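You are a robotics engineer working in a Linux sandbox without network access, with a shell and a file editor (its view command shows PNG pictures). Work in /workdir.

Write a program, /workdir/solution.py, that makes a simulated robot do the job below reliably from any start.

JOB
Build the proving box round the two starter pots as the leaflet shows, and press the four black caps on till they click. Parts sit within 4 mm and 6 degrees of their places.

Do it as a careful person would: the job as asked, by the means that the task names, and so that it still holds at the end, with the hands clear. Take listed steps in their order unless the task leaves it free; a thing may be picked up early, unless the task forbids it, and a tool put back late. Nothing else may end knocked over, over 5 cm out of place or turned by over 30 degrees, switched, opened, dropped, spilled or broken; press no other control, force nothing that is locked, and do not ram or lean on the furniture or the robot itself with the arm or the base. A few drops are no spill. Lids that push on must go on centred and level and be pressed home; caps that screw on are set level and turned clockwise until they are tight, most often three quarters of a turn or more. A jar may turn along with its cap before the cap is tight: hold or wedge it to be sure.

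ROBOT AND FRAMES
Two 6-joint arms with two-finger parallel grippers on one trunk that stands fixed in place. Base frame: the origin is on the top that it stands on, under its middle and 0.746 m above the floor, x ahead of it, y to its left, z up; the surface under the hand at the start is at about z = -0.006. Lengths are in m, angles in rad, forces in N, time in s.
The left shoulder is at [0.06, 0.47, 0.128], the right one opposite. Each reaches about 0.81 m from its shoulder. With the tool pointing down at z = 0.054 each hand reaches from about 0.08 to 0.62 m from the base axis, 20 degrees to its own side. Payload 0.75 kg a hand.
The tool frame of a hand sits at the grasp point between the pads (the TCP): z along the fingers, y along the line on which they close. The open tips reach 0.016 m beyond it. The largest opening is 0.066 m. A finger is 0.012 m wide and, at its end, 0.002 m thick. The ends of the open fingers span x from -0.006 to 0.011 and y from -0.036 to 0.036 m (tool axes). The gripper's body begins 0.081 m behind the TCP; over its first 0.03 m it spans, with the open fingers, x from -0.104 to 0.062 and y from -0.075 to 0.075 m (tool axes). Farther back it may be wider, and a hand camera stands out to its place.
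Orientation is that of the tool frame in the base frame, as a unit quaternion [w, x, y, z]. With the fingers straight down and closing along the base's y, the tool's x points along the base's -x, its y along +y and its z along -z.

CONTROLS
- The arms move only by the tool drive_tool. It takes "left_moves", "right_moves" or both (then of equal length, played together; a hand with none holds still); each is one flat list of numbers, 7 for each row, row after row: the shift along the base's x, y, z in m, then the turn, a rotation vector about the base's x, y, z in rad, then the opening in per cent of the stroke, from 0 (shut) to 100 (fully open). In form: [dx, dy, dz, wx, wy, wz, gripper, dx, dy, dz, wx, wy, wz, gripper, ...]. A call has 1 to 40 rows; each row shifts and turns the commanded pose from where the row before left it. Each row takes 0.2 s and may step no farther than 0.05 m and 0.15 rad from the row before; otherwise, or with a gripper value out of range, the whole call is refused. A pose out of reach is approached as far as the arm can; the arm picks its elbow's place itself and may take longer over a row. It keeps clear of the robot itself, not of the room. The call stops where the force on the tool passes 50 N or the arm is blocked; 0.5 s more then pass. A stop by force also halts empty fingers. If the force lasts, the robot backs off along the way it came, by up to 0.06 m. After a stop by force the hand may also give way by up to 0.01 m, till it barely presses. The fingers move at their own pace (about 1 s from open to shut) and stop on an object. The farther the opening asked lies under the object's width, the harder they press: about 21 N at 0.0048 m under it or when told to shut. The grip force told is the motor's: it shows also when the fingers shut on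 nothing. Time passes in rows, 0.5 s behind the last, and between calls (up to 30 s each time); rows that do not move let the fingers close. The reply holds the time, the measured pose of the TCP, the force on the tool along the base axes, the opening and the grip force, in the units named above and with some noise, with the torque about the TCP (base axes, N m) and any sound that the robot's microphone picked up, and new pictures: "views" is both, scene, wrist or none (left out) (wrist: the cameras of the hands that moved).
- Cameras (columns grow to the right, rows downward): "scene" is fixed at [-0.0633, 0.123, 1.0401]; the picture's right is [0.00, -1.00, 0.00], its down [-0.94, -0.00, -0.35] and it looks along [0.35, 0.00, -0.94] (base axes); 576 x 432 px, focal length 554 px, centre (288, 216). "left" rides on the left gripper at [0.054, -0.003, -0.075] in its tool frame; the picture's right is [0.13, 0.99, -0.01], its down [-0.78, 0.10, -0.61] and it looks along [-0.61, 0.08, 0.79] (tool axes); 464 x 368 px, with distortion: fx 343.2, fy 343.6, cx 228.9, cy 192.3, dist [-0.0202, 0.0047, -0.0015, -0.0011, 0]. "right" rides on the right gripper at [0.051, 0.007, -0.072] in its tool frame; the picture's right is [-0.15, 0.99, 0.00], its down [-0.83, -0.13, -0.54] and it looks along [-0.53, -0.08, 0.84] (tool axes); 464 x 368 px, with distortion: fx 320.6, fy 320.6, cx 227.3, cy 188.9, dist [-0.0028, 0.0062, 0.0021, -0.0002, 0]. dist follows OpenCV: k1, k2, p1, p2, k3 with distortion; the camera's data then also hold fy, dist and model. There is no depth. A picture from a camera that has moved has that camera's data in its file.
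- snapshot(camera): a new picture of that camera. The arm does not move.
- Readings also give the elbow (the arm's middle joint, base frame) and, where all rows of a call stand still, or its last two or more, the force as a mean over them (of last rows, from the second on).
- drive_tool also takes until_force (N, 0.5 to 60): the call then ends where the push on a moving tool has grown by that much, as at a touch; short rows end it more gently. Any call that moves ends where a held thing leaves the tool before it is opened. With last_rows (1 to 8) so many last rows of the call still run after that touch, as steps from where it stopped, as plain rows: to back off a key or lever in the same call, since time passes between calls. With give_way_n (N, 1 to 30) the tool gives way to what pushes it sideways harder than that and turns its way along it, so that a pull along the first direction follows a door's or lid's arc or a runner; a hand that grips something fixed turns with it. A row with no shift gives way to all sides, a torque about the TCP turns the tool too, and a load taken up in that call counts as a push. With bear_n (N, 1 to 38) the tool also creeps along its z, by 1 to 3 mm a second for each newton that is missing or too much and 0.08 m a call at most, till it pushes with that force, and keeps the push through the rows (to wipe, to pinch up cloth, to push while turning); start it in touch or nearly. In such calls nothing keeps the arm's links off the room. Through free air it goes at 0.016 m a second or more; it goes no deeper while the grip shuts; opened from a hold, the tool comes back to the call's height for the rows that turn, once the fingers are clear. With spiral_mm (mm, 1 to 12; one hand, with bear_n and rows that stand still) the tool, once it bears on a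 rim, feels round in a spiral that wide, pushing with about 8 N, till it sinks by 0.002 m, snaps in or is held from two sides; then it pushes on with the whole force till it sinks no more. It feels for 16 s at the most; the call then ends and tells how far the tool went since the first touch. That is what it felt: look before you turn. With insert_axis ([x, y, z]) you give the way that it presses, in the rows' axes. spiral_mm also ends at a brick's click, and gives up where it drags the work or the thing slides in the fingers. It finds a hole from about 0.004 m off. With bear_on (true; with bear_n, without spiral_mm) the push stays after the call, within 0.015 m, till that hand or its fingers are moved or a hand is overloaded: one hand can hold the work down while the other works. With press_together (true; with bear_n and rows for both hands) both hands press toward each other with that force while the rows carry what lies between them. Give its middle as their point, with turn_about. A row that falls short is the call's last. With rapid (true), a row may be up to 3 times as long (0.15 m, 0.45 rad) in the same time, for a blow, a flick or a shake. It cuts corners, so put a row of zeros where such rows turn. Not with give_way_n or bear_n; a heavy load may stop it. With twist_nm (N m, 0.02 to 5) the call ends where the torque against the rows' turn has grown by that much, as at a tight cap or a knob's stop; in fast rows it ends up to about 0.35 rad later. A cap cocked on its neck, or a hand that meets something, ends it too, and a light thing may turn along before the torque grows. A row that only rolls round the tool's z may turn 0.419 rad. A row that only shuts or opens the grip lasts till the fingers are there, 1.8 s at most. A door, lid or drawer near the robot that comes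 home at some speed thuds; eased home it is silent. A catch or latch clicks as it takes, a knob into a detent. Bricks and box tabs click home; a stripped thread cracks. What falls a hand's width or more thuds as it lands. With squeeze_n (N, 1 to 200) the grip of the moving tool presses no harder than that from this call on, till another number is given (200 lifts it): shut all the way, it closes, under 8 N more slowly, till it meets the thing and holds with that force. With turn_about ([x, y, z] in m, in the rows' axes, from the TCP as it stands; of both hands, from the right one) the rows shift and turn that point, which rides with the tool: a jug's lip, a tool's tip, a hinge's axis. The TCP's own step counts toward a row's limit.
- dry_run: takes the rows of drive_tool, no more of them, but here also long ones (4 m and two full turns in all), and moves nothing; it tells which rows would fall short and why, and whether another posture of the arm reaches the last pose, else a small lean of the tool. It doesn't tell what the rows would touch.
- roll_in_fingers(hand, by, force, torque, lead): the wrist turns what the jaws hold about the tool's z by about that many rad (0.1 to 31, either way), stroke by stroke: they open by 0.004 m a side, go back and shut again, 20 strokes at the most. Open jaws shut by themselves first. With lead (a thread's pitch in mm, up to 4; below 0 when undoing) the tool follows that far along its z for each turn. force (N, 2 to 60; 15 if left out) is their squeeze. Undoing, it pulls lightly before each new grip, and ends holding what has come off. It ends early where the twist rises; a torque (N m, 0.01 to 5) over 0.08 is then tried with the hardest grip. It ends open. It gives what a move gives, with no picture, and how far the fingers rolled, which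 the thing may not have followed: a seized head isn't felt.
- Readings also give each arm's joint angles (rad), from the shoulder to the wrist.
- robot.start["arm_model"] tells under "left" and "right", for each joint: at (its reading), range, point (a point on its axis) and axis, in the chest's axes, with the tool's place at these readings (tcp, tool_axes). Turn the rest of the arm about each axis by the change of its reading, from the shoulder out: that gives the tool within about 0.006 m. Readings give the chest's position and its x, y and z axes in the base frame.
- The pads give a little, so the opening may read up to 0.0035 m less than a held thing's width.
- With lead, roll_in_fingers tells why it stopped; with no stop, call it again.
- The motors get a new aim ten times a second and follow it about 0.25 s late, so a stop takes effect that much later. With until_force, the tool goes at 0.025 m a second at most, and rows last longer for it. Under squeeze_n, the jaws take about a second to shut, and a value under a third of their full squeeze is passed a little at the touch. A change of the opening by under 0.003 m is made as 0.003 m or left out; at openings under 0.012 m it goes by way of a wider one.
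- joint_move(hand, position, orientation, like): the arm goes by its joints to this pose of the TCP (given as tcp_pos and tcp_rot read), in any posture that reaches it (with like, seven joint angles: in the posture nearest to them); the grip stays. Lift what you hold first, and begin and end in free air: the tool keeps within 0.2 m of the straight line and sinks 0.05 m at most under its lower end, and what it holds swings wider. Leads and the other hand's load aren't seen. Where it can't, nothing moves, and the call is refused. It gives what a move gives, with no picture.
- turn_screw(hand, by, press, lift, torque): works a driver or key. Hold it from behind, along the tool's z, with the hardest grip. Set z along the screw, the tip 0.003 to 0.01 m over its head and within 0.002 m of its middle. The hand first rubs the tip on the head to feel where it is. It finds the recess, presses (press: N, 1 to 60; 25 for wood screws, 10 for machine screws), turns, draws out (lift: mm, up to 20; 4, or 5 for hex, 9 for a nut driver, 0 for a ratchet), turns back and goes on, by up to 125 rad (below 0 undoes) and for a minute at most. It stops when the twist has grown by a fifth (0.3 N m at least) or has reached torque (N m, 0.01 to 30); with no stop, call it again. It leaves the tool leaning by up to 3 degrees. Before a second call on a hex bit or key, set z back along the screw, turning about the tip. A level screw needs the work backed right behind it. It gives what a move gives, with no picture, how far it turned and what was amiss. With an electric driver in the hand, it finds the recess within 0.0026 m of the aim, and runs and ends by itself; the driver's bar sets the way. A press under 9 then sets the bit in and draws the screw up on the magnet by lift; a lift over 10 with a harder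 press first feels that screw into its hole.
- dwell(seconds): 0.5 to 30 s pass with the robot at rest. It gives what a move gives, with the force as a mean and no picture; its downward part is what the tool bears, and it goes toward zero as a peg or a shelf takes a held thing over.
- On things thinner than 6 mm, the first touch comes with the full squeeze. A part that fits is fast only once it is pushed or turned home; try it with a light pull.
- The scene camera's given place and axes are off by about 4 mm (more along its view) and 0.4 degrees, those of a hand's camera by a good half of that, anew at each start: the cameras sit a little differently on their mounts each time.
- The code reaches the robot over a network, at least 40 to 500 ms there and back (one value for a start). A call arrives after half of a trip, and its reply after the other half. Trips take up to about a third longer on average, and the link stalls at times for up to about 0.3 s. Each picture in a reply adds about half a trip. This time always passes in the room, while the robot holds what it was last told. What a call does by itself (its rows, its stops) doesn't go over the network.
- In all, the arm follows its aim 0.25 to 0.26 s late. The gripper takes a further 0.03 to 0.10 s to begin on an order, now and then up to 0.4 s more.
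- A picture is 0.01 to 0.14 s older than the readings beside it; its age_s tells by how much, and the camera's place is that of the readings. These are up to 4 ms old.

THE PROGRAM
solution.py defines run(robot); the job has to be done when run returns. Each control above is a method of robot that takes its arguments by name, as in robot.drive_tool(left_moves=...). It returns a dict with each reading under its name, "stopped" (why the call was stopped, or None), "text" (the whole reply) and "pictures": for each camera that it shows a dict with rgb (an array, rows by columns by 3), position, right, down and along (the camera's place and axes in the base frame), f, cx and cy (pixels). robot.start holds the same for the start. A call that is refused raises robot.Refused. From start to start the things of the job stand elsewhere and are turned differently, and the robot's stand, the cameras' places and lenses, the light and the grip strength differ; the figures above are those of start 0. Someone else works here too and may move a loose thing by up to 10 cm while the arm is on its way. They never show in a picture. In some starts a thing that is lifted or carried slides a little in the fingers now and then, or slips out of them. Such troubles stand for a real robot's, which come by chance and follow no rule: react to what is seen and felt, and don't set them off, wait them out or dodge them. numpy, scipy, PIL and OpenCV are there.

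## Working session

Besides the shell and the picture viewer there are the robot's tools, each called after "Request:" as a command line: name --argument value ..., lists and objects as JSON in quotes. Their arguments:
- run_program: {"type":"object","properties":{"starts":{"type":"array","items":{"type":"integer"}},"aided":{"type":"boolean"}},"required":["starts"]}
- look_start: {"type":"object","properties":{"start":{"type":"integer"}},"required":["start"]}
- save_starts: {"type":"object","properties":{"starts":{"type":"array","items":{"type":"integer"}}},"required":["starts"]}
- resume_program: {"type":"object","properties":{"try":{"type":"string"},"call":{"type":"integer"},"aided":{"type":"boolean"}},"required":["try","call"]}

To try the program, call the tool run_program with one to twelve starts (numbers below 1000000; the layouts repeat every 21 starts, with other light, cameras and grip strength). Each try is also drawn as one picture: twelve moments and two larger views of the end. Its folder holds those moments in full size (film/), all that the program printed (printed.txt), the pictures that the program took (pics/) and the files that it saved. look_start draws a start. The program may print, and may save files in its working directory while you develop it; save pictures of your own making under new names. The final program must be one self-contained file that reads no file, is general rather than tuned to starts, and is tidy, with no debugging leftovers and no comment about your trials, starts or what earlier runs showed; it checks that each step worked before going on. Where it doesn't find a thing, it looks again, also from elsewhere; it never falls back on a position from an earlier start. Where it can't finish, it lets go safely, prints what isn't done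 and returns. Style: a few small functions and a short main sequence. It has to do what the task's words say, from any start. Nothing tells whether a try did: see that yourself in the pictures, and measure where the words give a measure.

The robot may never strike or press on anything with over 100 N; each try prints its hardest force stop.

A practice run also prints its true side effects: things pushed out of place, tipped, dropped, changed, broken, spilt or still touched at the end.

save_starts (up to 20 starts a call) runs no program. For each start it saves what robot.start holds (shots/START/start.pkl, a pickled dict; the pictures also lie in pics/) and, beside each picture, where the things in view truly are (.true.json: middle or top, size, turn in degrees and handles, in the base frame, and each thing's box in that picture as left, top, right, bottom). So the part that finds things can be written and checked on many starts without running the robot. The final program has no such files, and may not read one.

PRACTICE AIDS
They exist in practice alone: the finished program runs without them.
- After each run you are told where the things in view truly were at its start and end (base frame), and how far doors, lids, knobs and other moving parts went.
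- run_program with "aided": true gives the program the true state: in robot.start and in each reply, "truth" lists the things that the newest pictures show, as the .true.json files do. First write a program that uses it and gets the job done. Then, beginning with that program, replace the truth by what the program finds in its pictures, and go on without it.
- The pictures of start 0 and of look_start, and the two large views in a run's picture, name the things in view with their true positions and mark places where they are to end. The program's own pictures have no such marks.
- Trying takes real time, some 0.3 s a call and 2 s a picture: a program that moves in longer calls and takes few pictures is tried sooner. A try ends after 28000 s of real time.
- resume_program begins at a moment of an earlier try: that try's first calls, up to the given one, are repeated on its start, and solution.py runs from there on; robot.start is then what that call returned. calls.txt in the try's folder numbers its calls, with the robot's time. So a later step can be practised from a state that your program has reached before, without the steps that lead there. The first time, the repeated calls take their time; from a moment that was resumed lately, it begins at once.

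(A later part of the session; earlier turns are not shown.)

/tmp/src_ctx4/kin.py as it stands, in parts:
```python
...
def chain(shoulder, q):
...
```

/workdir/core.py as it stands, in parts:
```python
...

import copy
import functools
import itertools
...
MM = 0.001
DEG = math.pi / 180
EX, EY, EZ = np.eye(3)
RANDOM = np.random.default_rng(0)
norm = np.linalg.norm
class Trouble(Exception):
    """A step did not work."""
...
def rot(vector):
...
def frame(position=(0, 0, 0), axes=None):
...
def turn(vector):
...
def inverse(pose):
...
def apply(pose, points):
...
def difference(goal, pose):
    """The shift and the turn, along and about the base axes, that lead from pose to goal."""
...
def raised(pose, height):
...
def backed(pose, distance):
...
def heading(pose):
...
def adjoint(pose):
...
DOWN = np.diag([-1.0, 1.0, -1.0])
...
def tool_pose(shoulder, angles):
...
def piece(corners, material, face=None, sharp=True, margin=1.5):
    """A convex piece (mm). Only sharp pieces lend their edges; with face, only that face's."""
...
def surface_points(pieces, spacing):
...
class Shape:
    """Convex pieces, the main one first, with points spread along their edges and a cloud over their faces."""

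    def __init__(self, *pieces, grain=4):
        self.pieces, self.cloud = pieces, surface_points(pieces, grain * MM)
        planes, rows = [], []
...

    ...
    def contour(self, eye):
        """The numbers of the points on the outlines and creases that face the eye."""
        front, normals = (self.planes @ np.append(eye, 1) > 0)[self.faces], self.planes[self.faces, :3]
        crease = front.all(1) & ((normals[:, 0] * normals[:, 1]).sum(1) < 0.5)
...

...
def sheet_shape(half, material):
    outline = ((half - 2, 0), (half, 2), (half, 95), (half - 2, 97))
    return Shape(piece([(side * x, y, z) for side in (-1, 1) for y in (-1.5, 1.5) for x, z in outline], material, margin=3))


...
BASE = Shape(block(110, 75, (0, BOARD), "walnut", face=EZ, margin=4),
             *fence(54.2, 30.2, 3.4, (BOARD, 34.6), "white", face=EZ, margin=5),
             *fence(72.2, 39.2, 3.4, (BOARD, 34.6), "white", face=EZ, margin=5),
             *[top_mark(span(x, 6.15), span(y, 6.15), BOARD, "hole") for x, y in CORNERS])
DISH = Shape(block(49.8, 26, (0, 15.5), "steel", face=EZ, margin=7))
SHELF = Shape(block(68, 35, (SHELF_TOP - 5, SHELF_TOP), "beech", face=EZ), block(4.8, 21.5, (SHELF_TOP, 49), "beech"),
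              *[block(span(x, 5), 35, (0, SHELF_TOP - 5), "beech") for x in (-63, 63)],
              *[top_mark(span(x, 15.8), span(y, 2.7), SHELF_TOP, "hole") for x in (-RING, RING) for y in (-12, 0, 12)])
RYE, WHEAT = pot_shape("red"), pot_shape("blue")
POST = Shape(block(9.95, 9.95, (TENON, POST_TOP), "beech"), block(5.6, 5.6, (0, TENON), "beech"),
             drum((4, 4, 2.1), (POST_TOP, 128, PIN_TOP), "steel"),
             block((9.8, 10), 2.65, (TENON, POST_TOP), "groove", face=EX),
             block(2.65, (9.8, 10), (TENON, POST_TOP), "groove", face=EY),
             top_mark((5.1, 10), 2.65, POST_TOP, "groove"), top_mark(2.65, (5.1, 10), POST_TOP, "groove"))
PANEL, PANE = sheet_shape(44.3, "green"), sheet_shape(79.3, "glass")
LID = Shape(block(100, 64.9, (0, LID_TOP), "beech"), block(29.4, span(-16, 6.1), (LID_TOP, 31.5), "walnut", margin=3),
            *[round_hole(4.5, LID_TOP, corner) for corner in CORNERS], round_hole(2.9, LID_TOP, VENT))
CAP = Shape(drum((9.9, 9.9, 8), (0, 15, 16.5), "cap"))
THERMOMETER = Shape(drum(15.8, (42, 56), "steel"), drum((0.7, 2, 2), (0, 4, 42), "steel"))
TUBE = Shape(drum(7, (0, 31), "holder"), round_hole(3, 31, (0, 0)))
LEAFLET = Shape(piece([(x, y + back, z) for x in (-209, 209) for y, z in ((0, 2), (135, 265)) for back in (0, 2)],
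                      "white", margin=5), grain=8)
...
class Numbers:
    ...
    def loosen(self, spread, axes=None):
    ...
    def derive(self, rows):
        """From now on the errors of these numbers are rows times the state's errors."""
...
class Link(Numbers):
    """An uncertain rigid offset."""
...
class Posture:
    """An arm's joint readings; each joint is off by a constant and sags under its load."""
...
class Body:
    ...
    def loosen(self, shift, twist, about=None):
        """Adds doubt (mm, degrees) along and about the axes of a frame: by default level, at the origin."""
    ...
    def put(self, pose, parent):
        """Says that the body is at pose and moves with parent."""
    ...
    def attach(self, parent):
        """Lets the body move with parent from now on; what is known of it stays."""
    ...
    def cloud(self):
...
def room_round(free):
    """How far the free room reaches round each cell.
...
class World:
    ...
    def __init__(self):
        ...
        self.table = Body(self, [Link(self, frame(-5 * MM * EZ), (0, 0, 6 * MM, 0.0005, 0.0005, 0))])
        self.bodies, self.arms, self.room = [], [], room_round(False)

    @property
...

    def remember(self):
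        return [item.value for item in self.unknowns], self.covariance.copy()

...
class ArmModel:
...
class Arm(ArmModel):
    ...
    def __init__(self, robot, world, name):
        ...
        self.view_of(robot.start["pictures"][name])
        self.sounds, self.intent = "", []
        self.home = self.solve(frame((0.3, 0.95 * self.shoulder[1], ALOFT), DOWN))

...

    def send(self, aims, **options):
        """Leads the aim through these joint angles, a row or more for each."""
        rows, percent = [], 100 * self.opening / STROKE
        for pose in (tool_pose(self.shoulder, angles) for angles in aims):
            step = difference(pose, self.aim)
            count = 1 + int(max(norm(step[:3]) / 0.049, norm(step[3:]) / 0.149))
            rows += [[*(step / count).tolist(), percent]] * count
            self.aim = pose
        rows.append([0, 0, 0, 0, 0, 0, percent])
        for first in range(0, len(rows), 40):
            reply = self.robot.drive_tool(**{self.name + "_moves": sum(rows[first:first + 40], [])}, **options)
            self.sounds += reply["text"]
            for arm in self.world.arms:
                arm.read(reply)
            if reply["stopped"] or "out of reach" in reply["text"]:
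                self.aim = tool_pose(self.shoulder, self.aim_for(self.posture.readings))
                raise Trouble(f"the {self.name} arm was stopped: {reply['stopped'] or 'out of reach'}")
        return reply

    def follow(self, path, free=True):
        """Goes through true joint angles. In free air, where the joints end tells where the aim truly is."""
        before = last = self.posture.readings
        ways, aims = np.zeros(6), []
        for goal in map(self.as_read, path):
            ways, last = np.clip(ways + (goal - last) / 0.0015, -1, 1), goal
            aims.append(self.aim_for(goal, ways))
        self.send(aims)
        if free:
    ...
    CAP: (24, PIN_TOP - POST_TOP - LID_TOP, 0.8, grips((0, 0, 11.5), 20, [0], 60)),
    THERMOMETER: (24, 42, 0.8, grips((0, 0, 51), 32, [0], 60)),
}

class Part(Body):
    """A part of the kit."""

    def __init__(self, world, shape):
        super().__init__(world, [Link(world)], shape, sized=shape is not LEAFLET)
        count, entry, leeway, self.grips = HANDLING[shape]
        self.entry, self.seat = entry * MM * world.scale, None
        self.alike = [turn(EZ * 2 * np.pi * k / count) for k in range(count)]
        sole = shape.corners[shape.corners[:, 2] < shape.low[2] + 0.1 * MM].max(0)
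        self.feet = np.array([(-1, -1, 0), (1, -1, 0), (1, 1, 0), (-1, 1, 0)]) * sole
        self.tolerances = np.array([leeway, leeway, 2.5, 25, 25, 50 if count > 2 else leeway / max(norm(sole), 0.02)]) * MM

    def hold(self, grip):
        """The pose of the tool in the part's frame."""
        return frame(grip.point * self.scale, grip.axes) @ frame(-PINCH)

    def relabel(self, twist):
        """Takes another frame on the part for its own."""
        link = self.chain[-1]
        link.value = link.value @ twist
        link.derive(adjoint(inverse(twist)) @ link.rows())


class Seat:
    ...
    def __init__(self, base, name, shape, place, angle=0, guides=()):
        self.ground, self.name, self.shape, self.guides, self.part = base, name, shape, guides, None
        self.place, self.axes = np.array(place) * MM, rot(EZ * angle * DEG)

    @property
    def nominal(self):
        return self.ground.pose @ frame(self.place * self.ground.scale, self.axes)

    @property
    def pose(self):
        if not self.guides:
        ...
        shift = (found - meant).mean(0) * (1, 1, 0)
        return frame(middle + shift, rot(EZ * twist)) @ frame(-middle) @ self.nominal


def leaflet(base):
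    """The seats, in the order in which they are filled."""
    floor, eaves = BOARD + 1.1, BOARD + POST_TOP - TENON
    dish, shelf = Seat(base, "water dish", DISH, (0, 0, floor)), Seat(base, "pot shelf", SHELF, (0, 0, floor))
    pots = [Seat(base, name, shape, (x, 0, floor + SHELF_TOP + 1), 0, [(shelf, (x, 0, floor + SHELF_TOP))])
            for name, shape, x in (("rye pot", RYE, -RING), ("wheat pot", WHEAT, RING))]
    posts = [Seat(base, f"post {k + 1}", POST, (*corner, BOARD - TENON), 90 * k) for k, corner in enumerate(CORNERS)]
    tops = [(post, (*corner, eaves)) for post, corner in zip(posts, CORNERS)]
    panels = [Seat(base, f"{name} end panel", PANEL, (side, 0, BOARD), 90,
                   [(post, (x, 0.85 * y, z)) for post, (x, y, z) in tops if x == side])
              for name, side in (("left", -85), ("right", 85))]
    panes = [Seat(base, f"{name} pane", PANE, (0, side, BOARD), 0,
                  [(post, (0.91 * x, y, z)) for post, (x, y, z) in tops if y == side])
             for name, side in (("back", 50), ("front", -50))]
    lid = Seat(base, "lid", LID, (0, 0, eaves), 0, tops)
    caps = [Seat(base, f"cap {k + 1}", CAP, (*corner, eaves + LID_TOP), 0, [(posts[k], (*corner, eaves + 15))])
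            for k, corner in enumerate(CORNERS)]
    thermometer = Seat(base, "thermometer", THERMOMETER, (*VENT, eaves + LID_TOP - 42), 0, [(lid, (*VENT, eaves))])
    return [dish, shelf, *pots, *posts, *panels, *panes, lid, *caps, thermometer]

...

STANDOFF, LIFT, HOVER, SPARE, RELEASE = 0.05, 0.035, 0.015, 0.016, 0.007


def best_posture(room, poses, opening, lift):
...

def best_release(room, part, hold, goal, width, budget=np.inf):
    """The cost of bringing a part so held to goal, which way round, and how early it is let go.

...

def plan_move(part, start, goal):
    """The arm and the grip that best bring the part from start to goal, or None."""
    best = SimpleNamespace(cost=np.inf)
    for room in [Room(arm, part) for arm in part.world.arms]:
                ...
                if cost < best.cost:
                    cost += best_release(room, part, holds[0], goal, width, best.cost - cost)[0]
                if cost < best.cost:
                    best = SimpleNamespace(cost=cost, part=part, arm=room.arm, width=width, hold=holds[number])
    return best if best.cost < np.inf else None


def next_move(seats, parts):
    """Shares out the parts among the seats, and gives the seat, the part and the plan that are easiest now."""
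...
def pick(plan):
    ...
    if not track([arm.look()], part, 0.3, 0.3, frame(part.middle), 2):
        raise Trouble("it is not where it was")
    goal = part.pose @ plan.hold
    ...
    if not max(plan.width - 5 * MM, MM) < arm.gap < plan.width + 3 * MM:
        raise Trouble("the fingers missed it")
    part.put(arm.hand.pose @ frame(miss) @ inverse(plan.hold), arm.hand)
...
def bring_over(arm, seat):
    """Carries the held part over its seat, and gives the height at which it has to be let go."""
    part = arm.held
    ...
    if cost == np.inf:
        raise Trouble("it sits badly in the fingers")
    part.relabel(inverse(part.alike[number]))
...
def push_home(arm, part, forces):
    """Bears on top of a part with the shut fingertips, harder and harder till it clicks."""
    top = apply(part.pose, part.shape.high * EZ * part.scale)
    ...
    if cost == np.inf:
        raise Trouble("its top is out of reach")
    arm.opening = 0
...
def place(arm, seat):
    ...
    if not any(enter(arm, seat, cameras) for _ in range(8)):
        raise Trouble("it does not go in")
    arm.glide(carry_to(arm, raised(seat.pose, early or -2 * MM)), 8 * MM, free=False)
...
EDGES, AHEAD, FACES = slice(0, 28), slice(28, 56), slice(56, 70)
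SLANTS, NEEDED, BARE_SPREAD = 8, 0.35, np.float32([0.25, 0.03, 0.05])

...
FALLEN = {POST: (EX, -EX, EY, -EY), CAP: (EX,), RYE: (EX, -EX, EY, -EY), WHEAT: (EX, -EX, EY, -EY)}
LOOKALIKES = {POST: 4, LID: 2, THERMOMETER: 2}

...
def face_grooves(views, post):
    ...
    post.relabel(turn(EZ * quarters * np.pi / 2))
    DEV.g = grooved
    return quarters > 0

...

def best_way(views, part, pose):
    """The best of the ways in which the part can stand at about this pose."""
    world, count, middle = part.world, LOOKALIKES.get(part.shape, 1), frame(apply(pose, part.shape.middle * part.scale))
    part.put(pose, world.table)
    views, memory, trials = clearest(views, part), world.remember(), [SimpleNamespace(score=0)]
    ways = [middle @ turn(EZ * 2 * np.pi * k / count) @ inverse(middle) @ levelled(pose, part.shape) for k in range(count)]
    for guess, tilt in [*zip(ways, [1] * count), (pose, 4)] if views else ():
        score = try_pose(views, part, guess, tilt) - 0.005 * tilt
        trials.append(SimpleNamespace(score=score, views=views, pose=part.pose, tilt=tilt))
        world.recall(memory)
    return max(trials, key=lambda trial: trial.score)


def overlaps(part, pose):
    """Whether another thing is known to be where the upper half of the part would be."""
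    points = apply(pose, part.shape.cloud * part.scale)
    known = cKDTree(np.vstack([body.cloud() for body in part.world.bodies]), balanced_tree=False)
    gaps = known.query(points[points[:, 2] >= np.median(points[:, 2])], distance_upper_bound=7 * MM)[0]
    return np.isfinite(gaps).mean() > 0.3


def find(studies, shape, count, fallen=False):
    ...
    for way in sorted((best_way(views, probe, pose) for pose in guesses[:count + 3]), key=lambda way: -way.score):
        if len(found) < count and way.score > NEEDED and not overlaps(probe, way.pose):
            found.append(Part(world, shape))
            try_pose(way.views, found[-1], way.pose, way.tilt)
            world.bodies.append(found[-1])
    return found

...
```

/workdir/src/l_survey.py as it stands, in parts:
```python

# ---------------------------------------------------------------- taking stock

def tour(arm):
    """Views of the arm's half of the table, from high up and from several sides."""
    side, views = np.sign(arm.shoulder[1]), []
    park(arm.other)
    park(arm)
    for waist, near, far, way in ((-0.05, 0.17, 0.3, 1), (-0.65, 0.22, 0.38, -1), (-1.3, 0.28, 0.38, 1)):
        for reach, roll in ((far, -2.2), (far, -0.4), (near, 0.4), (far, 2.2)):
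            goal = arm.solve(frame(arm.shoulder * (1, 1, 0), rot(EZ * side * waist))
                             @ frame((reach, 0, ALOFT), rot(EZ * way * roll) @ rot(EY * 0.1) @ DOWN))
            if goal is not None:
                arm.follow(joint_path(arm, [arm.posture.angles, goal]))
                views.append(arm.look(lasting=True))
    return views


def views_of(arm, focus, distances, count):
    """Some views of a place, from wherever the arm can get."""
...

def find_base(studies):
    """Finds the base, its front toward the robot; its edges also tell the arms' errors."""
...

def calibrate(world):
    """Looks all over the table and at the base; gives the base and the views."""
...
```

View /tmp/o.png

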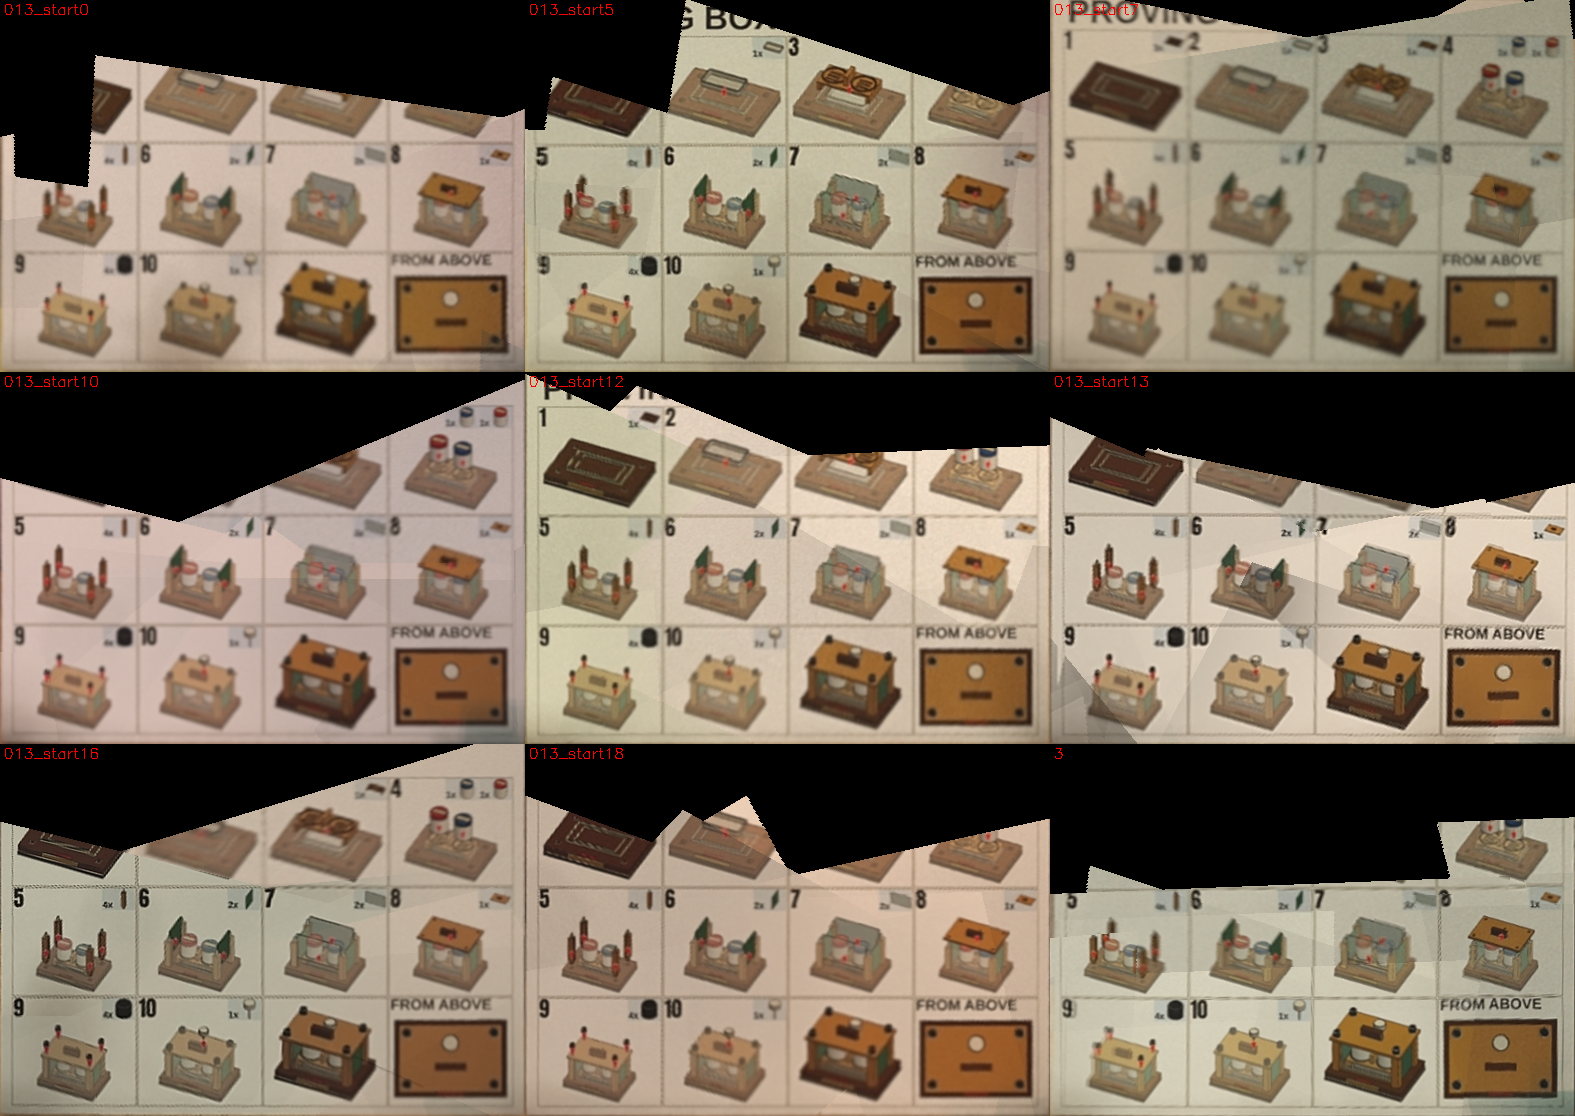

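```bash
cd /workdir
ls runs/011_start0 | head -20; cat runs/011_start0/printed.txt | head; grep -h "fit#" runs/011_start*/dev.txt | awk '{split($8,a,"/"); k=$5" "length($6); n[k]++; s[k]=s[k]" "a[1]*100"/"a[2]} END{for(k in n) print k, n[k], substr(s[k],1,230)}' | sort
```

```text
calls.pkl
calls.txt
dev.txt
film
film.png
fits
pics
printed.txt
solution.py
BASE 1 32  86/318 86/357 89/383 90/382 89/320 93/370 91/305 92/292 91/351 93/254 91/364 94/295 93/388 93/340 94/368 95/331 93/356 93/293 91/326 95/363 89/294 94/377 91/323 90/359 86/311 83/279 84/298 83/362 80/294 82/300 80/287 79/272
BASE 2 69  83/236 82/350 80/136 79/170 91/179 91/192 78/155 79/171 86/183 86/215 79/125 85/168 81/172 83/170 84/136 84/144 90/61 90/62 90/64 90/61 84/71 88/89 86/83 78/73 80/88 55/83 68/106 77/30 77/29 88/19 91/21 86/268 87/365 72/141 74/18
CAP 1 2  52/24 68/19
CAP 2 2  82/27 78/38
DISH 1 7  80/52 69/57 84/57 79/50 81/56 4/53 4/53
DISH 2 4  69/81 84/83 69/81 79/93
F-1 1 40  68/71 85/17 68/70 64/70 71/69 68/68 70/61 71/61 70/61 68/61 66/77 83/23 67/76 67/76 65/76 69/76 61/63 59/63 64/63 68/63 74/72 83/25 72/69 70/70 69/70 72/70 63/73 64/71 64/72 62/73 79/80 92/21 71/80 75/80 73/80 76/80 65/76 64/76 6
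LID 1 4  78/102 55/73 0/0 0/0
LID 2 2  60/182 63/176
PANE 1 8  57/39 31/37 48/43 68/36 59/51 54/42 62/49 47/40
PANE 2 15  48/139 57/58 55/131 58/81 65/40 68/39 68/40 68/40 68/40 69/40 67/40 66/40 38/28 69/38 81/26
PANEL 1 8  63/54 60/55 65/42 62/71 70/53 63/47 73/51 73/72
PANEL 2 18  79/179 79/177 78/178 79/171 23/54 5/32 78/163 62/93 61/49 80/33 69/72 66/72 67/72 68/72 68/72 67/72 69/72 76/45
POST 1 16  79/70 71/87 74/48 66/66 76/41 57/66 72/53 63/44 75/51 74/75 80/49 76/76 81/66 77/104 78/46 71/66
POST 2 91  73/203 74/180 75/177 77/178 72/189 72/157 68/165 68/157 81/59 73/136 82/58 68/142 83/59 67/144 82/59 40/142 22/39 17/114 57/81 62/135 73/105 65/86 63/113 43/38 64/171 67/34 71/127 73/52 74/116 64/94 0/0 80/25 77/70 55/26 0/0 82/2
RYE 1 4  79/78 64/90 88/54 67/83
RYE 2 4  54/126 75/127 64/131 81/112
SHELF 1 4  84/170 71/161 76/109 56/82
SHELF 2 12  73/324 81/330 74/185 74/218 57/88 58/79 67/243 77/272 77/44 79/30 61/71 66/65
WHEAT 1 4  75/76 62/89 80/59 67/79
WHEAT 2 4  60/148 73/142 67/131 78/115
```

```bash
cd /workdir && mkdir -p bak && cp -r src bak/src_ctx5a && cat > /tmp/e1.py <<'EOF'
import sys; sys.path.insert(0,'/workdir')
from ed import *
# shapes
sub('b_shapes','''    def __init__(self, *pieces, grain=4):
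        self.pieces, self.cloud = pieces, surface_points(pieces, grain * MM)''','''    def __init__(self, *pieces, grain=4, thin=False):
        self.pieces, self.cloud, self.thin = pieces, surface_points(pieces, grain * MM), thin''')
sub('b_shapes','''        front, normals = (self.planes @ np.append(eye, 1) > 0)[self.faces], self.planes[self.faces, :3]''',
'''        grazing = 0.12 * self.thin * norm(eye - self.middle)
        front, normals = (self.planes @ np.append(eye, 1) > grazing)[self.faces], self.planes[self.faces, :3]''')
sub('b_shapes','''    return Shape(piece([(side * x, y, z) for side in (-1, 1) for y in (-1.5, 1.5) for x, z in outline], material, margin=3))''',
'''    corners = [(side * x, y, z) for side in (-1, 1) for y in (-1.5, 1.5) for x, z in outline]
    return Shape(piece(corners, material, margin=3), thin=True)''')
# world
sub('c_world','''        self.bodies, self.arms, self.room = [], [], room_round(False)
''','''        self.bodies, self.arms, self.room, self.lost = [], [], room_round(False), None
''')
sub('c_world','''    def remember(self):''','''    def lose(self, body, reason):
        """Forgets a body but for the place where it was last, and gives the trouble to raise."""
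        self.bodies, self.lost = [other for other in self.bodies if other is not body], body.middle * (1, 1, 0)
        return Trouble(reason)

    def remember(self):''')
# arm
fn('e_arm','send','''
    def send(self, aims, **options):
        """Leads the aim through these joint angles, a row or more for each."""
        rows, percent = [], 100 * self.opening / STROKE
        for pose in (tool_pose(self.shoulder, angles) for angles in aims):
            step = difference(pose, self.aim)
            count = 1 + int(max(norm(step[:3]) / 0.049, norm(step[3:]) / 0.149))
            rows += [[*(step / count).tolist(), percent]] * count
            self.aim = pose
        rows.append([0, 0, 0, 0, 0, 0, percent])
        for first in range(0, len(rows), 40):
            reply = self.robot.drive_tool(**{self.name + "_moves": sum(rows[first:first + 40], [])}, **options)
            self.heed(reply)
        return reply

    def heed(self, reply):
        for arm in self.world.arms:
            arm.read(reply)
        self.clicked |= "snap" in reply["text"] or "click" in reply["text"]
        slipped = self.held and self.gap < 0.7 * MM
        if slipped or reply["stopped"] or "out of reach" in reply["text"]:
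            self.aim = tool_pose(self.shoulder, self.aim_for(self.posture.readings))
            if slipped:
                part, self.held = self.held, None
                raise self.world.lose(part, "it slipped out of the fingers")
            raise Trouble(f"the {self.name} arm was stopped: {reply['stopped'] or 'out of reach'}")
''','    ')
sub('e_arm','self.sounds, self.intent = "", []','self.clicked, self.intent = False, []')
# plan
fn('f_plan','doubt','''
def doubt(part, seat, view=None):
    """How far off the part's feet may lie against what they go into, once the view has been used."""
    world, rows = part.world, []
    for point in apply(part.pose, part.feet):
        guide = min(seat.bodies[1:] or [seat.ground], key=lambda body: norm(body.pose[:3, 3] - point))
        motion = part.motion() - guide.motion()
        rows.append((motion[:3] + np.cross(motion[3:].T, point).T) * [[1], [1], [0.3]])
    rows = np.vstack(rows)
    variance = np.einsum("ij,ij", rows @ world.covariance, rows)
    if view:
        modes = free_modes([view], [part, *seat.bodies])
        precision = np.eye(modes.shape[1])
        for _, edges in expected_edges([view], [part, *seat.bodies], modes):
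            precision += edges.rates.T * edges.precision @ edges.rates
        rows = rows @ modes
        variance -= np.einsum("ij,ij", rows - rows @ np.linalg.inv(precision), rows)
    return math.sqrt(max(variance, 0) / len(part.feet))
''')
fn('f_plan','watch','''
def watch(arm, part, seat):
    """Takes the arm to where its camera tells most about the part's place against the seat."""
    def promise(angles):
        view, posture = copy.copy(arm.view), Posture(arm.shoulder, arm.errors, arm.as_read(angles))
        view.chain = [posture, arm.slack, arm.mount]
        view.robot = arm.fingers_at(posture) + arm.other.limbs
        return doubt(part, seat, view) * (1 + 0.03 * norm(angles - arm.posture.angles))

    focus = (part.middle + part.pose[:3, 3]) / 2
    return any(reach_any(arm, sorted(itertools.islice(viewpoints(arm, focus, distances, (15, 80)), 25), key=promise))
               for distances in ((0.17, 0.3), (0.3, 0.5)))
''')
# parts
fn('h_parts','Part','''
class Part(Body):
    """A part of the kit."""

    def __init__(self, world, shape):
        super().__init__(world, [Link(world)], shape, sized=shape is not LEAFLET)
        count, _, leeway, self.grips = HANDLING[shape]
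        self.seat = self.origin = None
        self.alike = [turn(EZ * 2 * np.pi * k / count) for k in range(count)]
        sole = shape.corners[shape.corners[:, 2] < shape.low[2] + 0.1 * MM].max(0)
        self.feet = np.array([(-1, -1, 0), (1, -1, 0), (1, 1, 0), (-1, 1, 0)]) * sole
        self.tolerances = np.array([leeway, leeway, 2.5, 25, 25, 50 if count > 2 else leeway / max(norm(sole), 0.02)]) * MM

    def hold(self, grip):
        """The pose of the tool in the part's frame."""
        return frame(grip.point * self.scale, grip.axes) @ frame(-PINCH)

    def relabel(self, twist):
        """Takes another frame on the part for its own."""
        link = self.chain[-1]
        link.value = link.value @ twist
        link.derive(adjoint(inverse(twist)) @ link.rows())
''')
sub('h_parts','''        self.place, self.axes = np.array(place) * MM, rot(EZ * angle * DEG)

''','''        self.place, self.axes = np.array(place) * MM, rot(EZ * angle * DEG)
        self.entry, self.fast = HANDLING[shape][1] * MM * base.scale, False

    @property
    def bodies(self):
        return [self.ground] + [seat.part for seat, _ in self.guides] if self.ground.shape else []

''')
sub('h_parts','''@ frame(-middle) @ self.nominal

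''','''@ frame(-middle) @ self.nominal

    def heights(self, part):
        """How far each of the part's feet is above its place."""
        return (apply(part.pose, part.feet) - apply(self.nominal, part.feet))[:, 2]

    def is_under(self, part):
        """Whether the part is in this seat or straight above it."""
        errors = min((difference(part.pose @ alike, self.nominal) for alike in part.alike), key=lambda step: norm(step[3:]))
        return norm(errors[:2]) < 3.3 * MM and norm(errors[3:5 if len(part.alike) > 2 else 6]) < 5 * DEG

    def holds(self, part):
        return self.is_under(part) and self.heights(part).max() < (6 if part.shape is CAP else 3) * MM


def spot(part, pose):
    """A place on the table, as a seat."""
    seat = Seat(part.world.table, "table", part.shape, (pose[:3, 3] - part.world.table.pose[:3, 3]) / MM)
    seat.axes, seat.entry = pose[:3, :3], 15 * MM if part.shape in (POST, PANEL, PANE) else 0
    return seat

''')
# moves
fn('i_moves','best_release','''
def best_release(room, part, hold, seat, width, budget=np.inf):
    """The cost of bringing a part so held into a seat, which way round, and how early it is let go.

    A part that slides deep into its seat may be let go a little early, to keep the hand off the box.
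    """
    best, goal = (np.inf, 0, 0), seat.pose
    for early in np.arange(0, min(seat.entry - 0.025, 0.03), 0.007) if seat.entry > 0.03 else [0]:
        if 30 * early < min(budget, best[0]):
            poses = [raised(goal, early) @ alike @ hold for alike in part.alike]
            cost, number = best_posture(room, poses, width + RELEASE, seat.entry + HOVER - early)
            best = min(best, (cost + 30 * early, number, early))
    return best
''')
sub('i_moves','''def plan_move(part, start, goal):
    """The arm and the grip that best bring the part from start to goal, or None."""
    best = SimpleNamespace(cost=np.inf)''','''def plan_move(part, start, seat):
    """The arm and the grip that best bring the part from start into a seat; its cost is IMPOSSIBLE if none does."""
    best, goal = SimpleNamespace(cost=IMPOSSIBLE, part=part, seat=seat), seat.pose''')
sub('i_moves','holds[0], goal, width','holds[0], seat, width')
sub('i_moves','''part=part, arm=room.arm, width=width, hold=holds[number])
    return best if best.cost < np.inf else None''','''part=part, seat=seat, arm=room.arm, width=width, hold=holds[number])
    return best''')
sub('i_moves','''0.05, 0.035, 0.015, 0.016, 0.007
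''','''0.05, 0.035, 0.015, 0.016, 0.007
IMPOSSIBLE = 10
''')
fn('i_moves','next_move','''
def stopovers(part):
    """Poses in which the part can be set down where it or another part has stood."""
    world = part.world
    places = [(body.origin, body.shape) for body in world.bodies if body.seat and body.origin is not None]
    if part.shape in (POST, PANEL, PANE):
        return [pose for pose, shape in places if shape is part.shape]
    poses, others = [], cKDTree(np.vstack([body.cloud() for body in world.bodies if body is not part]))
    lying = Rotation.align_vectors([EZ], [LAID.get(part.shape, [EZ])[0]])[0].as_matrix()
    for pose, shape in [(part.pose, part.shape)] + [place for place in places if place[1] in (DISH, SHELF, RYE, WHEAT, CAP)]:
        corners = apply(pose, shape.corners * world.scale)
        for axes in (rot(EZ * angle * DEG) @ lying for angle in range(0, 360, 30)):
            own = part.shape.corners @ axes.T * world.scale
            poses.append(frame((*(corners.mean(0) - own.mean(0))[:2], corners[:, 2].min() - own[:, 2].min()), axes))
    return [pose for pose in poses if others.query(apply(pose, part.shape.cloud[::3] * world.scale))[0].min() > 0.015]


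def next_move(seats, parts):
    """Shares out the parts among the seats and gives the easiest move, if need be by way of the table."""
    plans = [[plan_move(part, part.pose, seat) for part in parts] for seat in seats]
    costs = np.array([[plan.cost for plan in row] for row in plans])
    row, column = min(zip(*linear_sum_assignment(costs ** 2)), key=lambda pair: costs[pair])
    best, part, least = plans[row][column], parts[column], IMPOSSIBLE
    for pose in stopovers(part) if best.cost == IMPOSSIBLE else ():
        onward = plan_move(part, pose, seats[row]).cost
        if onward < least and (plan := plan_move(part, part.pose, spot(part, pose))).cost + onward < least:
            best, least = plan, plan.cost + onward
    if best.cost == IMPOSSIBLE:
        raise part.world.lose(part, "no grip brings it to its seat")
    return best
''')
sub('h_parts','grips((0, 0, 51), 32, [0], 60)','grips((0, 0, 51), 32, [0], 60) + grips((0, 0, 48), 32, [0], 150)')
# find
sub('k_find','''SLANTS, NEEDED, BARE_SPREAD = 8, 0.35, np.float32([0.25, 0.03, 0.05])''','''SLANTS, BARE_SPREAD = 8, np.float32([0.25, 0.03, 0.05])''')
sub('k_find','LOOKALIKES = {POST: 4, LID: 2, THERMOMETER: 2}','FAINT = (POST, PANEL, PANE, TUBE, LEAFLET)')
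sub('k_find','    DEV.g = grooved\n','')
fn('k_find','best_way','''
def best_way(views, part, pose):
    """The best of the ways in which the part can stand at about this pose."""
    world, middle = part.world, frame(apply(pose, part.shape.middle * part.scale))
    part.put(pose, world.table)
    views, memory, trials = clearest(views, part), world.remember(), [SimpleNamespace(score=0)]
    if views and part.shape is POST:
        try_pose(views, part, pose, 2)
        face_grooves(views, part)
        pose = part.pose
        world.recall(memory)
    ways = [(levelled(pose, part.shape), 1), (pose, 4)]
    if part.shape in (LID, THERMOMETER):
        ways.append((middle @ turn(EZ * np.pi) @ inverse(middle) @ ways[0][0], 1))
    for guess, tilt in ways if views else ():
        score = try_pose(views, part, guess, tilt) - 0.005 * tilt
        trials.append(SimpleNamespace(score=score, views=views, pose=part.pose, tilt=tilt))
        world.recall(memory)
    return max(trials, key=lambda trial: trial.score)
''')
sub('k_find','way.score > NEEDED and','way.score > (0.38 if shape in FAINT else 0.45) and')
sub('k_find','''            world.bodies.append(found[-1])
''','''            if shape in (RYE, WHEAT) and heading(found[-1].pose) > 0:
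                found[-1].relabel(turn(EZ * np.pi))
            world.bodies.append(found[-1])
''')
EOF
python3 /tmp/e1.py
cat > src/j_handle.py <<'EOF'


# ---------------------------------------------------------------- keeping track

def track(views, body, shift, twist, about=None, factors=(1,)):
    """Fits a body that may have moved a little since it was last seen, or, if that fits clearly better, more."""
    world, needed = body.world, 0.3 if body.shape is PANE else 0.45
    best = before = world.remember()
    for factor in factors:
        body.loosen(factor * np.array(shift), factor * np.array(twist), about)
        result = fit(views, [body], needed)
        if result.good:
            best, needed = world.remember(), result.support + 0.04 + 3 / result.amount
        world.recall(before)
    world.recall(best)
    return best is not before


def track_seat(views, seat):
    for base in seat.bodies[:1]:
        if not track(views, base, (0.1, 0.1, 0), (0, 0, 0.05), factors=(1, 10, 50)) and clearest(views, base, 1, 80):
            raise base.world.lose(base, "the base is not where it was")
    for guide in seat.bodies[1:]:
        track(views, guide, (0.1, 0.1, 0.02), (0.05, 0.05, 0.3), factors=(1, 6))


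def track_held(views, arm, factors=(1, 4, 12)):
    return track(views, arm.held, (0.4, 0.05, 0.4), (0.1, 0.7, 0.1), arm.hand.pose @ frame(PINCH), factors)


def still_there(views, part):
    found = track(views, part, 0.3, 0.3, frame(part.middle), (1, 8))
    return found and (part.shape is PANE or colour_match(views, part) > 0.15)


def observe(arm, seat):
    """Looks at the held part and its seat with both hands' cameras."""
    views = [arm.look(), arm.other.look()]
    track_seat(views, seat)
    return track_held(views, arm)


def observe_anew(arm, seat):
    """Looks at the held part and its seat from another side."""
    views = [arm.other.look()] if watch(arm.other, arm.held, seat) else [arm.look()]
    track_seat(views, seat)
    return track_held(views, arm, (0.2, 4, 12))


# ---------------------------------------------------------------- handling parts

ROUGHLY, CLOSELY = np.array([[3, 3, 8, 60, 60, 60], [1.6, 1.6, 3, 50, 50, 50]]) * MM


def approach(plan):
    """Brings the open hand near its grip and makes sure that the part is still there."""
    arm, part = plan.arm, plan.part
    park(arm.other)
    arm.opening = STROKE
    travel(arm, arm.solve(backed(part.pose @ plan.hold, STANDOFF)))
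    views = [arm.look()]
    if not still_there(views, part):
        views = views_of(arm, part.middle, (0.2, 0.32), 3)
        if not (views and still_there(views, part)):
            raise part.world.lose(part, "it is not where it was")
        travel(arm, arm.solve(backed(part.pose @ plan.hold, STANDOFF)))
    if part.shape is POST and face_grooves(views, part):
        raise Trouble("its grooves face another way")


def pick(plan):
    arm, part = plan.arm, plan.part
    approach(plan)
    goal, part.origin = part.pose @ plan.hold, part.pose if part.chain[0] in part.world.table.chain else part.origin
    arm.opening = min(plan.width + SPARE, STROKE)
    for pose, tolerances in ((backed(goal, 0.03), ROUGHLY), (goal, CLOSELY)):
        arm.glide(pose)
        arm.settle_at(pose, PINCH, tolerances)
    miss = (apply(inverse(arm.hand.pose) @ goal, PINCH) - PINCH) * (1, 0, 1)
    arm.open_to(0)
    if not max(plan.width - 5 * MM, MM) < arm.gap < plan.width + 3 * MM:
        arm.open_to(plan.width + SPARE)
        arm.glide(backed(goal, STANDOFF))
        raise part.world.lose(part, "the fingers missed it")
    part.put(arm.hand.pose @ frame(miss) @ inverse(plan.hold), arm.hand)
    part.loosen((1, 0.4, 1), (1.5, 2, 1.5), arm.hand.pose @ frame(PINCH))
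    part.loosen((3 * part.shape.thin, 0, 0), 0, part.pose)
    arm.held, arm.clicked = part, False


def lift_clear(arm):
    """Lifts the held part straight up till it is clear of its neighbours."""
    part, things = arm.held, Room(arm).things
    heights = np.arange(LIFT if part.pose[2, 3] < 0.1 else HOVER, 0.125, 0.01)
    arm.glide(raised(arm.hand.pose, next((height for height in heights if things.query(
        part.cloud() + (height - 8 * MM) * EZ, distance_upper_bound=5 * MM)[0].min() == np.inf), heights[0])))
    track_held([arm.look()], arm)


def carry_to(arm, seat, height):
    """The pose of the tool that puts the held part so high over its seat."""
    return raised(seat.pose, height) @ inverse(arm.held.pose) @ arm.hand.pose


def bring_over(arm, seat):
    """Carries the held part over its seat, and gives the height at which it has to be let go."""
    part = arm.held
    cost, number, early = best_release(Room(arm, part), part, inverse(part.pose) @ arm.hand.pose, seat, arm.gap)
    if cost == np.inf:
        raise Trouble("it sits badly in the fingers")
    part.relabel(inverse(part.alike[number]))
    park(arm.other)
    travel(arm, arm.solve(carry_to(arm, seat, seat.entry + HOVER)))
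    down = carry_to(arm, seat, early)
    arm.intent = [angles for angles in (arm.solve(down), arm.solve(backed(down, STANDOFF))) if angles is not None]
    watch(arm.other, part, seat)
    observe(arm, seat)
    return early


def line_up(arm, seat, failures):
    """Holds the part just above the mouth of its seat and looks till both are known well enough."""
    part = arm.held
    arm.glide(carry_to(arm, seat, seat.entry + 5 * MM))
    seen = observe(arm, seat)
    for looks in range(3):
        if not seen or looks < min(failures, 1) or looks < 2 and doubt(part, seat) > 0.4 * part.tolerances[0]:
            seen = observe_anew(arm, seat) or seen
    if not seen:
        raise Trouble("it is not to be seen in the hand")


def enter(arm, seat, failures):
    """Dips the held part into the mouth of its seat, and tells whether all its feet went in."""
    part = arm.held
    line_up(arm, seat, failures)
    aside = frame((*RANDOM.standard_normal(2) * 0.3 * MM * min(max(failures - 1, 0), 3), 0))
    foot = (inverse(arm.hand.pose) @ part.pose)[:3, 3]
    arm.settle_at(aside @ carry_to(arm, seat, seat.entry), foot, part.tolerances, 4.5 * MM, 10)
    arm.dip(seat.heights(part).mean() - max(seat.entry - 11 * MM, -4 * MM), foot)
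    if seat.entry < 5 * MM:
        return seat.heights(part).mean() < 2 * MM or norm(difference(part.pose, seat.pose)[:2]) < MM
    observe(arm, seat)
    return seat.heights(part).max() < seat.entry - 4 * MM and norm(difference(part.pose, seat.pose)[:2]) < 3 * MM


def lower(arm, seat, goal):
    """Slides the part down its seat in short stages; where it sticks, the hand eases off and lines it up anew."""
    part, jams = arm.held, 0
    while jams < 4:
        before = seat.heights(part).mean()
        stage = max(before - 14 * MM, goal)
        arm.glide(carry_to(arm, seat, stage), 8 * MM, free=False)
        height = seat.heights(part).mean()
        if stage == goal and height < max(goal, 0) + (5.5 if part.shape is CAP else 3) * MM:
            return
        if height > (before + stage) / 2:
            jams += 1
            arm.glide(carry_to(arm, seat, height + 2 * MM), free=False)
            observe(arm, seat)
    if height > max(goal + 6 * MM, 0.4 * seat.entry):
        raise Trouble("it jams in its seat")


def release(arm, ground):
    part, arm.held, arm.intent = arm.held, None, []
    part.attach(ground)
    arm.send([arm.aim_for(arm.posture.readings)])
    arm.open_to(arm.gap + RELEASE + 2 * MM)
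    arm.glide(backed(arm.hand.pose, STANDOFF))


def inspect(arm, part, seat):
    """Finds out where a part has come to rest in its seat."""
    fall = max(seat.heights(part).mean(), 0)
    part.put(raised(seat.pose, fall / 3), seat.ground)
    part.loosen((0.7, 0.7, 1 + 0.4 * fall / MM), (0.7, 0.7, 1.5))
    seen = False
    for looks in range(3):
        views = [arm.other.look()] if looks and watch(arm.other, part, seat) else [arm.look(), arm.other.look()]
        track_seat(views, seat)
        seen = track(views, part, 1, 1, factors=(0, 3)) or seen
        if seen and doubt(part, seat) < 0.7 * MM and (looks or seat.holds(part)):
            break
    if not seen:
        raise part.world.lose(part, "it is not where it was let go")


def place(arm, seat):
    """Puts the held part into a seat and lets go."""
    lift_clear(arm)
    early = bring_over(arm, seat)
    if not any(enter(arm, seat, failures) for failures in range(8)):
        raise Trouble("it does not go in")
    lower(arm, seat, early or -2 * MM)
    release(arm, seat.ground)


def move(plan):
    """Picks a part up and seats it. If that fails twice, the part is put back."""
    arm, part = plan.arm, plan.part
    pick(plan)
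    for seat in [plan.seat] * 2 + ([] if part.origin is None else [spot(part, part.origin)] * 2):
        try:
            place(arm, seat)
            seat.fast = arm.clicked
            return inspect(arm, part, seat)
        except Trouble:
            if not arm.held:
                raise
    set_down(arm)
    raise part.world.lose(part, "it could not be seated")


def set_down(arm):
    """Lowers the held part till something bears it, and lets go."""
    for _ in range(30):
        start = arm.hand.pose
        arm.glide(raised(start, -12 * MM), free=False)
        if arm.hand.pose[2, 3] > start[2, 3] - 4 * MM:
            break
    release(arm, arm.world.table)


def push_home(part, seat, forces):
    """Bears on top of a part with the shut fingertips, harder and harder till it clicks."""
    corners = part.shape.corners
    top = apply(part.pose, corners[corners[:, 2] > part.shape.high[2] - 0.1 * MM].mean(0) * part.scale)
    poses = [frame(top, grip.axes) @ frame(-TIP) for grip in grips((0, 0, 0), 0, range(0, 360, 30), 45)]
    choices = [(*best_posture(Room(arm, part), poses, 0, HOVER), arm) for arm in part.world.arms]
    cost, number, arm = min(choices, key=lambda choice: choice[0])
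    if cost == np.inf:
        raise Trouble("its top is out of reach")
    hold = inverse(part.pose) @ poses[number]
    park(arm.other)
    arm.opening = 0
    travel(arm, arm.solve(raised(poses[number], HOVER)))
    arm.intent = [arm.solve(backed(poses[number], STANDOFF))]
    watch(arm.other, part, seat)
    track_seat([arm.look(), arm.other.look()], seat)
    arm.glide(raised(part.pose @ hold, 5 * MM))
    arm.settle_at(part.pose @ hold, TIP, CLOSELY, 5 * MM)
    arm.clicked = False
    arm.dip(apply(arm.hand.pose, TIP)[2] - top[2] + 2 * MM, TIP)
    for force in itertools.takewhile(lambda _: not arm.clicked, forces):
        arm.bear(0.8 * force, force, force)
    seat.fast |= arm.clicked
    arm.bear(forces[0], 0)
    arm.glide(backed(poses[number], STANDOFF))
    inspect(arm, part, seat)
EOF
cat > /tmp/e2.py <<'EOF'
import sys; sys.path.insert(0,'/workdir')
from ed import *
fn('l_survey','tour','''
def tour(arm):
    """Views of the arm's half of the table, from high up and from several sides."""
    side, views = np.sign(arm.shoulder[1]), []
    park(arm.other)
    park(arm)
    arm.opening = STROKE
    for waist, near, far, way in ((-0.05, 0.17, 0.3, 1), (-0.65, 0.22, 0.38, -1), (-1.3, 0.28, 0.38, 1)):
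        for reach, roll in ((far, -2.2), (far, -0.4), (near, 0.4), (far, 2.2)):
            axes = rot(EZ * (way * roll + RANDOM.uniform(-0.2, 0.2))) @ rot(EY * 0.1) @ DOWN
            goal = arm.solve(frame(arm.shoulder * (1, 1, 0), rot(EZ * side * waist)) @ frame((reach, 0, ALOFT), axes))
            if goal is not None:
                arm.follow(joint_path(arm, [arm.posture.angles, goal]))
                views.append(arm.look(lasting=True))
    return views
''')
fn('l_survey','find_base','''
def find_base(studies, base):
    """Finds the base, its front toward the robot; its edges also tell the arms' errors."""
    views, world = [study.view for study in studies], base.world
    guesses = [(*guess, study.view) for study in studies for guess in likely_poses([study], base, (EZ,))[:1]]
    for _, pose, view in sorted(guesses, key=lambda guess: -guess[0])[:5]:
        base.put(frame((*pose[:2, 3], world.table.pose[2, 3]), rot(EZ * (heading(pose) % np.pi - np.pi))), world.table)
        base.loosen((25, 25, 0), (0, 0, 4))
        if fit([view], [base], 0.6).good:
            for other in clearest([item for item in views if item is not view], base, len(views), 40):
                fit([other], [base], 0.6)
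            return world.bodies.append(base)
    raise Trouble("the base is not to be seen")
''')
fn('l_survey','calibrate','''
def survey(base):
    """Looks all over the table and at the base."""
    world = base.world
    views = [view for arm in world.arms for view in tour(arm)]
    if base not in world.bodies:
        find_base(studied(views), base)
    for arm in world.arms[::-1]:
        for view in views_of(arm, base.middle, (0.42, 0.55), 3):
            fit([view], [base], 0.6)
            fit([view], view.fingers)
            views.append(view)
    return studied(views)
''')
open('/workdir/src/l_survey.py','a').write('''

def take_stock(base):
    studies = survey(base)
    for shape, count in KIT:
        find(studies, shape, count)
    map_room(studies, base)
    return True


def look_again(base, shape, count):
    """Looks for missing parts: round the place where one was lost, else all over the table."""
    world = base.world
    focus, world.lost, studies = world.lost, None, []
    if focus is not None and base in world.bodies:
        nearest = min(world.arms, key=lambda arm: norm(arm.shoulder - focus))
        studies = studied(views_of(nearest, focus, (0.33, 0.48), 5))
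    studies = studies or survey(base)
    if count and not find(studies, shape, count):
        find(studies, shape, count, fallen=True)
''')
sub('l_survey','''taking stock

''','''taking stock

KIT = ((LEAFLET, 1), (LID, 1), (SHELF, 1), (RYE, 1), (WHEAT, 1), (DISH, 1), (PANEL, 2), (POST, 4), (PANE, 2), (CAP, 4),
       (THERMOMETER, 1), (TUBE, 1))


''')
open('/workdir/src/m_job.py','w').write('''

# ---------------------------------------------------------------- the job

def persist(tries, step, *arguments):
    """Repeats a step, whatever trouble it meets, till it tells that it is done."""
    reason = "it does not sit as it should"
    for _ in range(tries):
        try:
            if step(*arguments):
                return
        except Trouble as trouble:
            reason = str(trouble)
    raise Trouble(reason)


def unfinished(seats):
    """Notes which parts of a step are seen to sit well, and gives the seats and the parts that are left."""
    loose = [body for body in seats[0].ground.world.bodies if body.shape is seats[0].shape and not body.seat]
    for seat, part in itertools.product(seats, loose):
        if not seat.part and seat.holds(part):
            part.attach(seat.ground)
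            part.relabel(min(part.alike, key=lambda alike: norm(difference(part.pose @ alike, seat.nominal))))
            seat.part, part.seat = part, seat
    return [seat for seat in seats if not seat.part], [part for part in loose if not part.seat]


def fill(seats):
    """Seats one more part of a step of the leaflet, and tells whether the step is done."""
    base, (empty, loose) = seats[0].ground, unfinished(seats)
    if len(loose) < len(empty) or base not in base.world.bodies:
        look_again(base, seats[0].shape, len(empty) - len(loose))
        empty, loose = unfinished(seats)
    if empty and not loose:
        raise Trouble("it is not to be seen")
    if empty:
        plan = next_move(empty, loose)
        part, seat = plan.part, plan.seat
        move(plan)
        if seat in seats and seat.is_under(part) and not seat.holds(part) and seat.heights(part).max() < seat.entry:
            push_home(part, seat, (3, 5, 7))
    return not unfinished(seats)[0]


def press_cap(seat):
    """Presses a cap on. It is fast once it has clicked, or lies flat on the lid after the hardest push."""
    if not seat.fast:
        push_home(seat.part, seat, (10, 18, 26, 34, 42))
        seat.fast |= seat.heights(seat.part).mean() < MM
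    return seat.fast


def withdraw(arm):
    if arm.held:
        set_down(arm)
    park(arm)
    return True


def build(base, seats):
    """Follows the leaflet step by step; seats gets the seats once the size of the kit is known."""
    for arm in base.world.arms:
        fit([arm.view], arm.view.fingers)
    persist(4, take_stock, base)
    for shape, step in itertools.groupby(seats, lambda seat: seat.shape):
        step = list(step)
        persist(len(step) + 7, fill, step)
        for seat in step if shape is CAP else ():
            persist(3, press_cap, seat)


def run(robot):
    world = World()
    arms, base = [Arm(robot, world, name) for name in ("left", "right")], Part(world, BASE)
    seats = leaflet(base)
    try:
        build(base, seats)
        print("The box is built and its four caps are pressed on.")
    except (Trouble, robot.Refused) as trouble:
        undone = [seat.name for seat in seats if not seat.part or seat.shape is CAP and not seat.fast]
        print(f"Not done: {', '.join(undone)}. The first of these failed because {trouble}.")
    for arm in arms + arms[:1]:
        with contextlib.suppress(Trouble, robot.Refused):
            persist(2, withdraw, arm)
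''')
sub('m_job','''Follows the leaflet step by step; seats gets the seats once the size of the kit is known.''','Takes stock, then follows the leaflet step by step.')
sub('a_math','import copy\n','import contextlib\nimport copy\n')
sub('h_parts','''        self.place, self.axes = np.array(place) * MM, rot(EZ * angle * DEG)
        self.entry, self.fast = HANDLING[shape][1] * MM * base.scale, False

''','''        self.place, self.axes = np.array(place) * MM, rot(EZ * angle * DEG)
        self.depth, self.fast = HANDLING[shape][1] * MM, False

    @property
    def entry(self):
        return self.depth * self.ground.scale

''')
sub('h_parts','seat.axes, seat.entry = pose','seat.axes, seat.depth = pose')
EOF
python3 /tmp/e2.py
```

```text
(no output)
```

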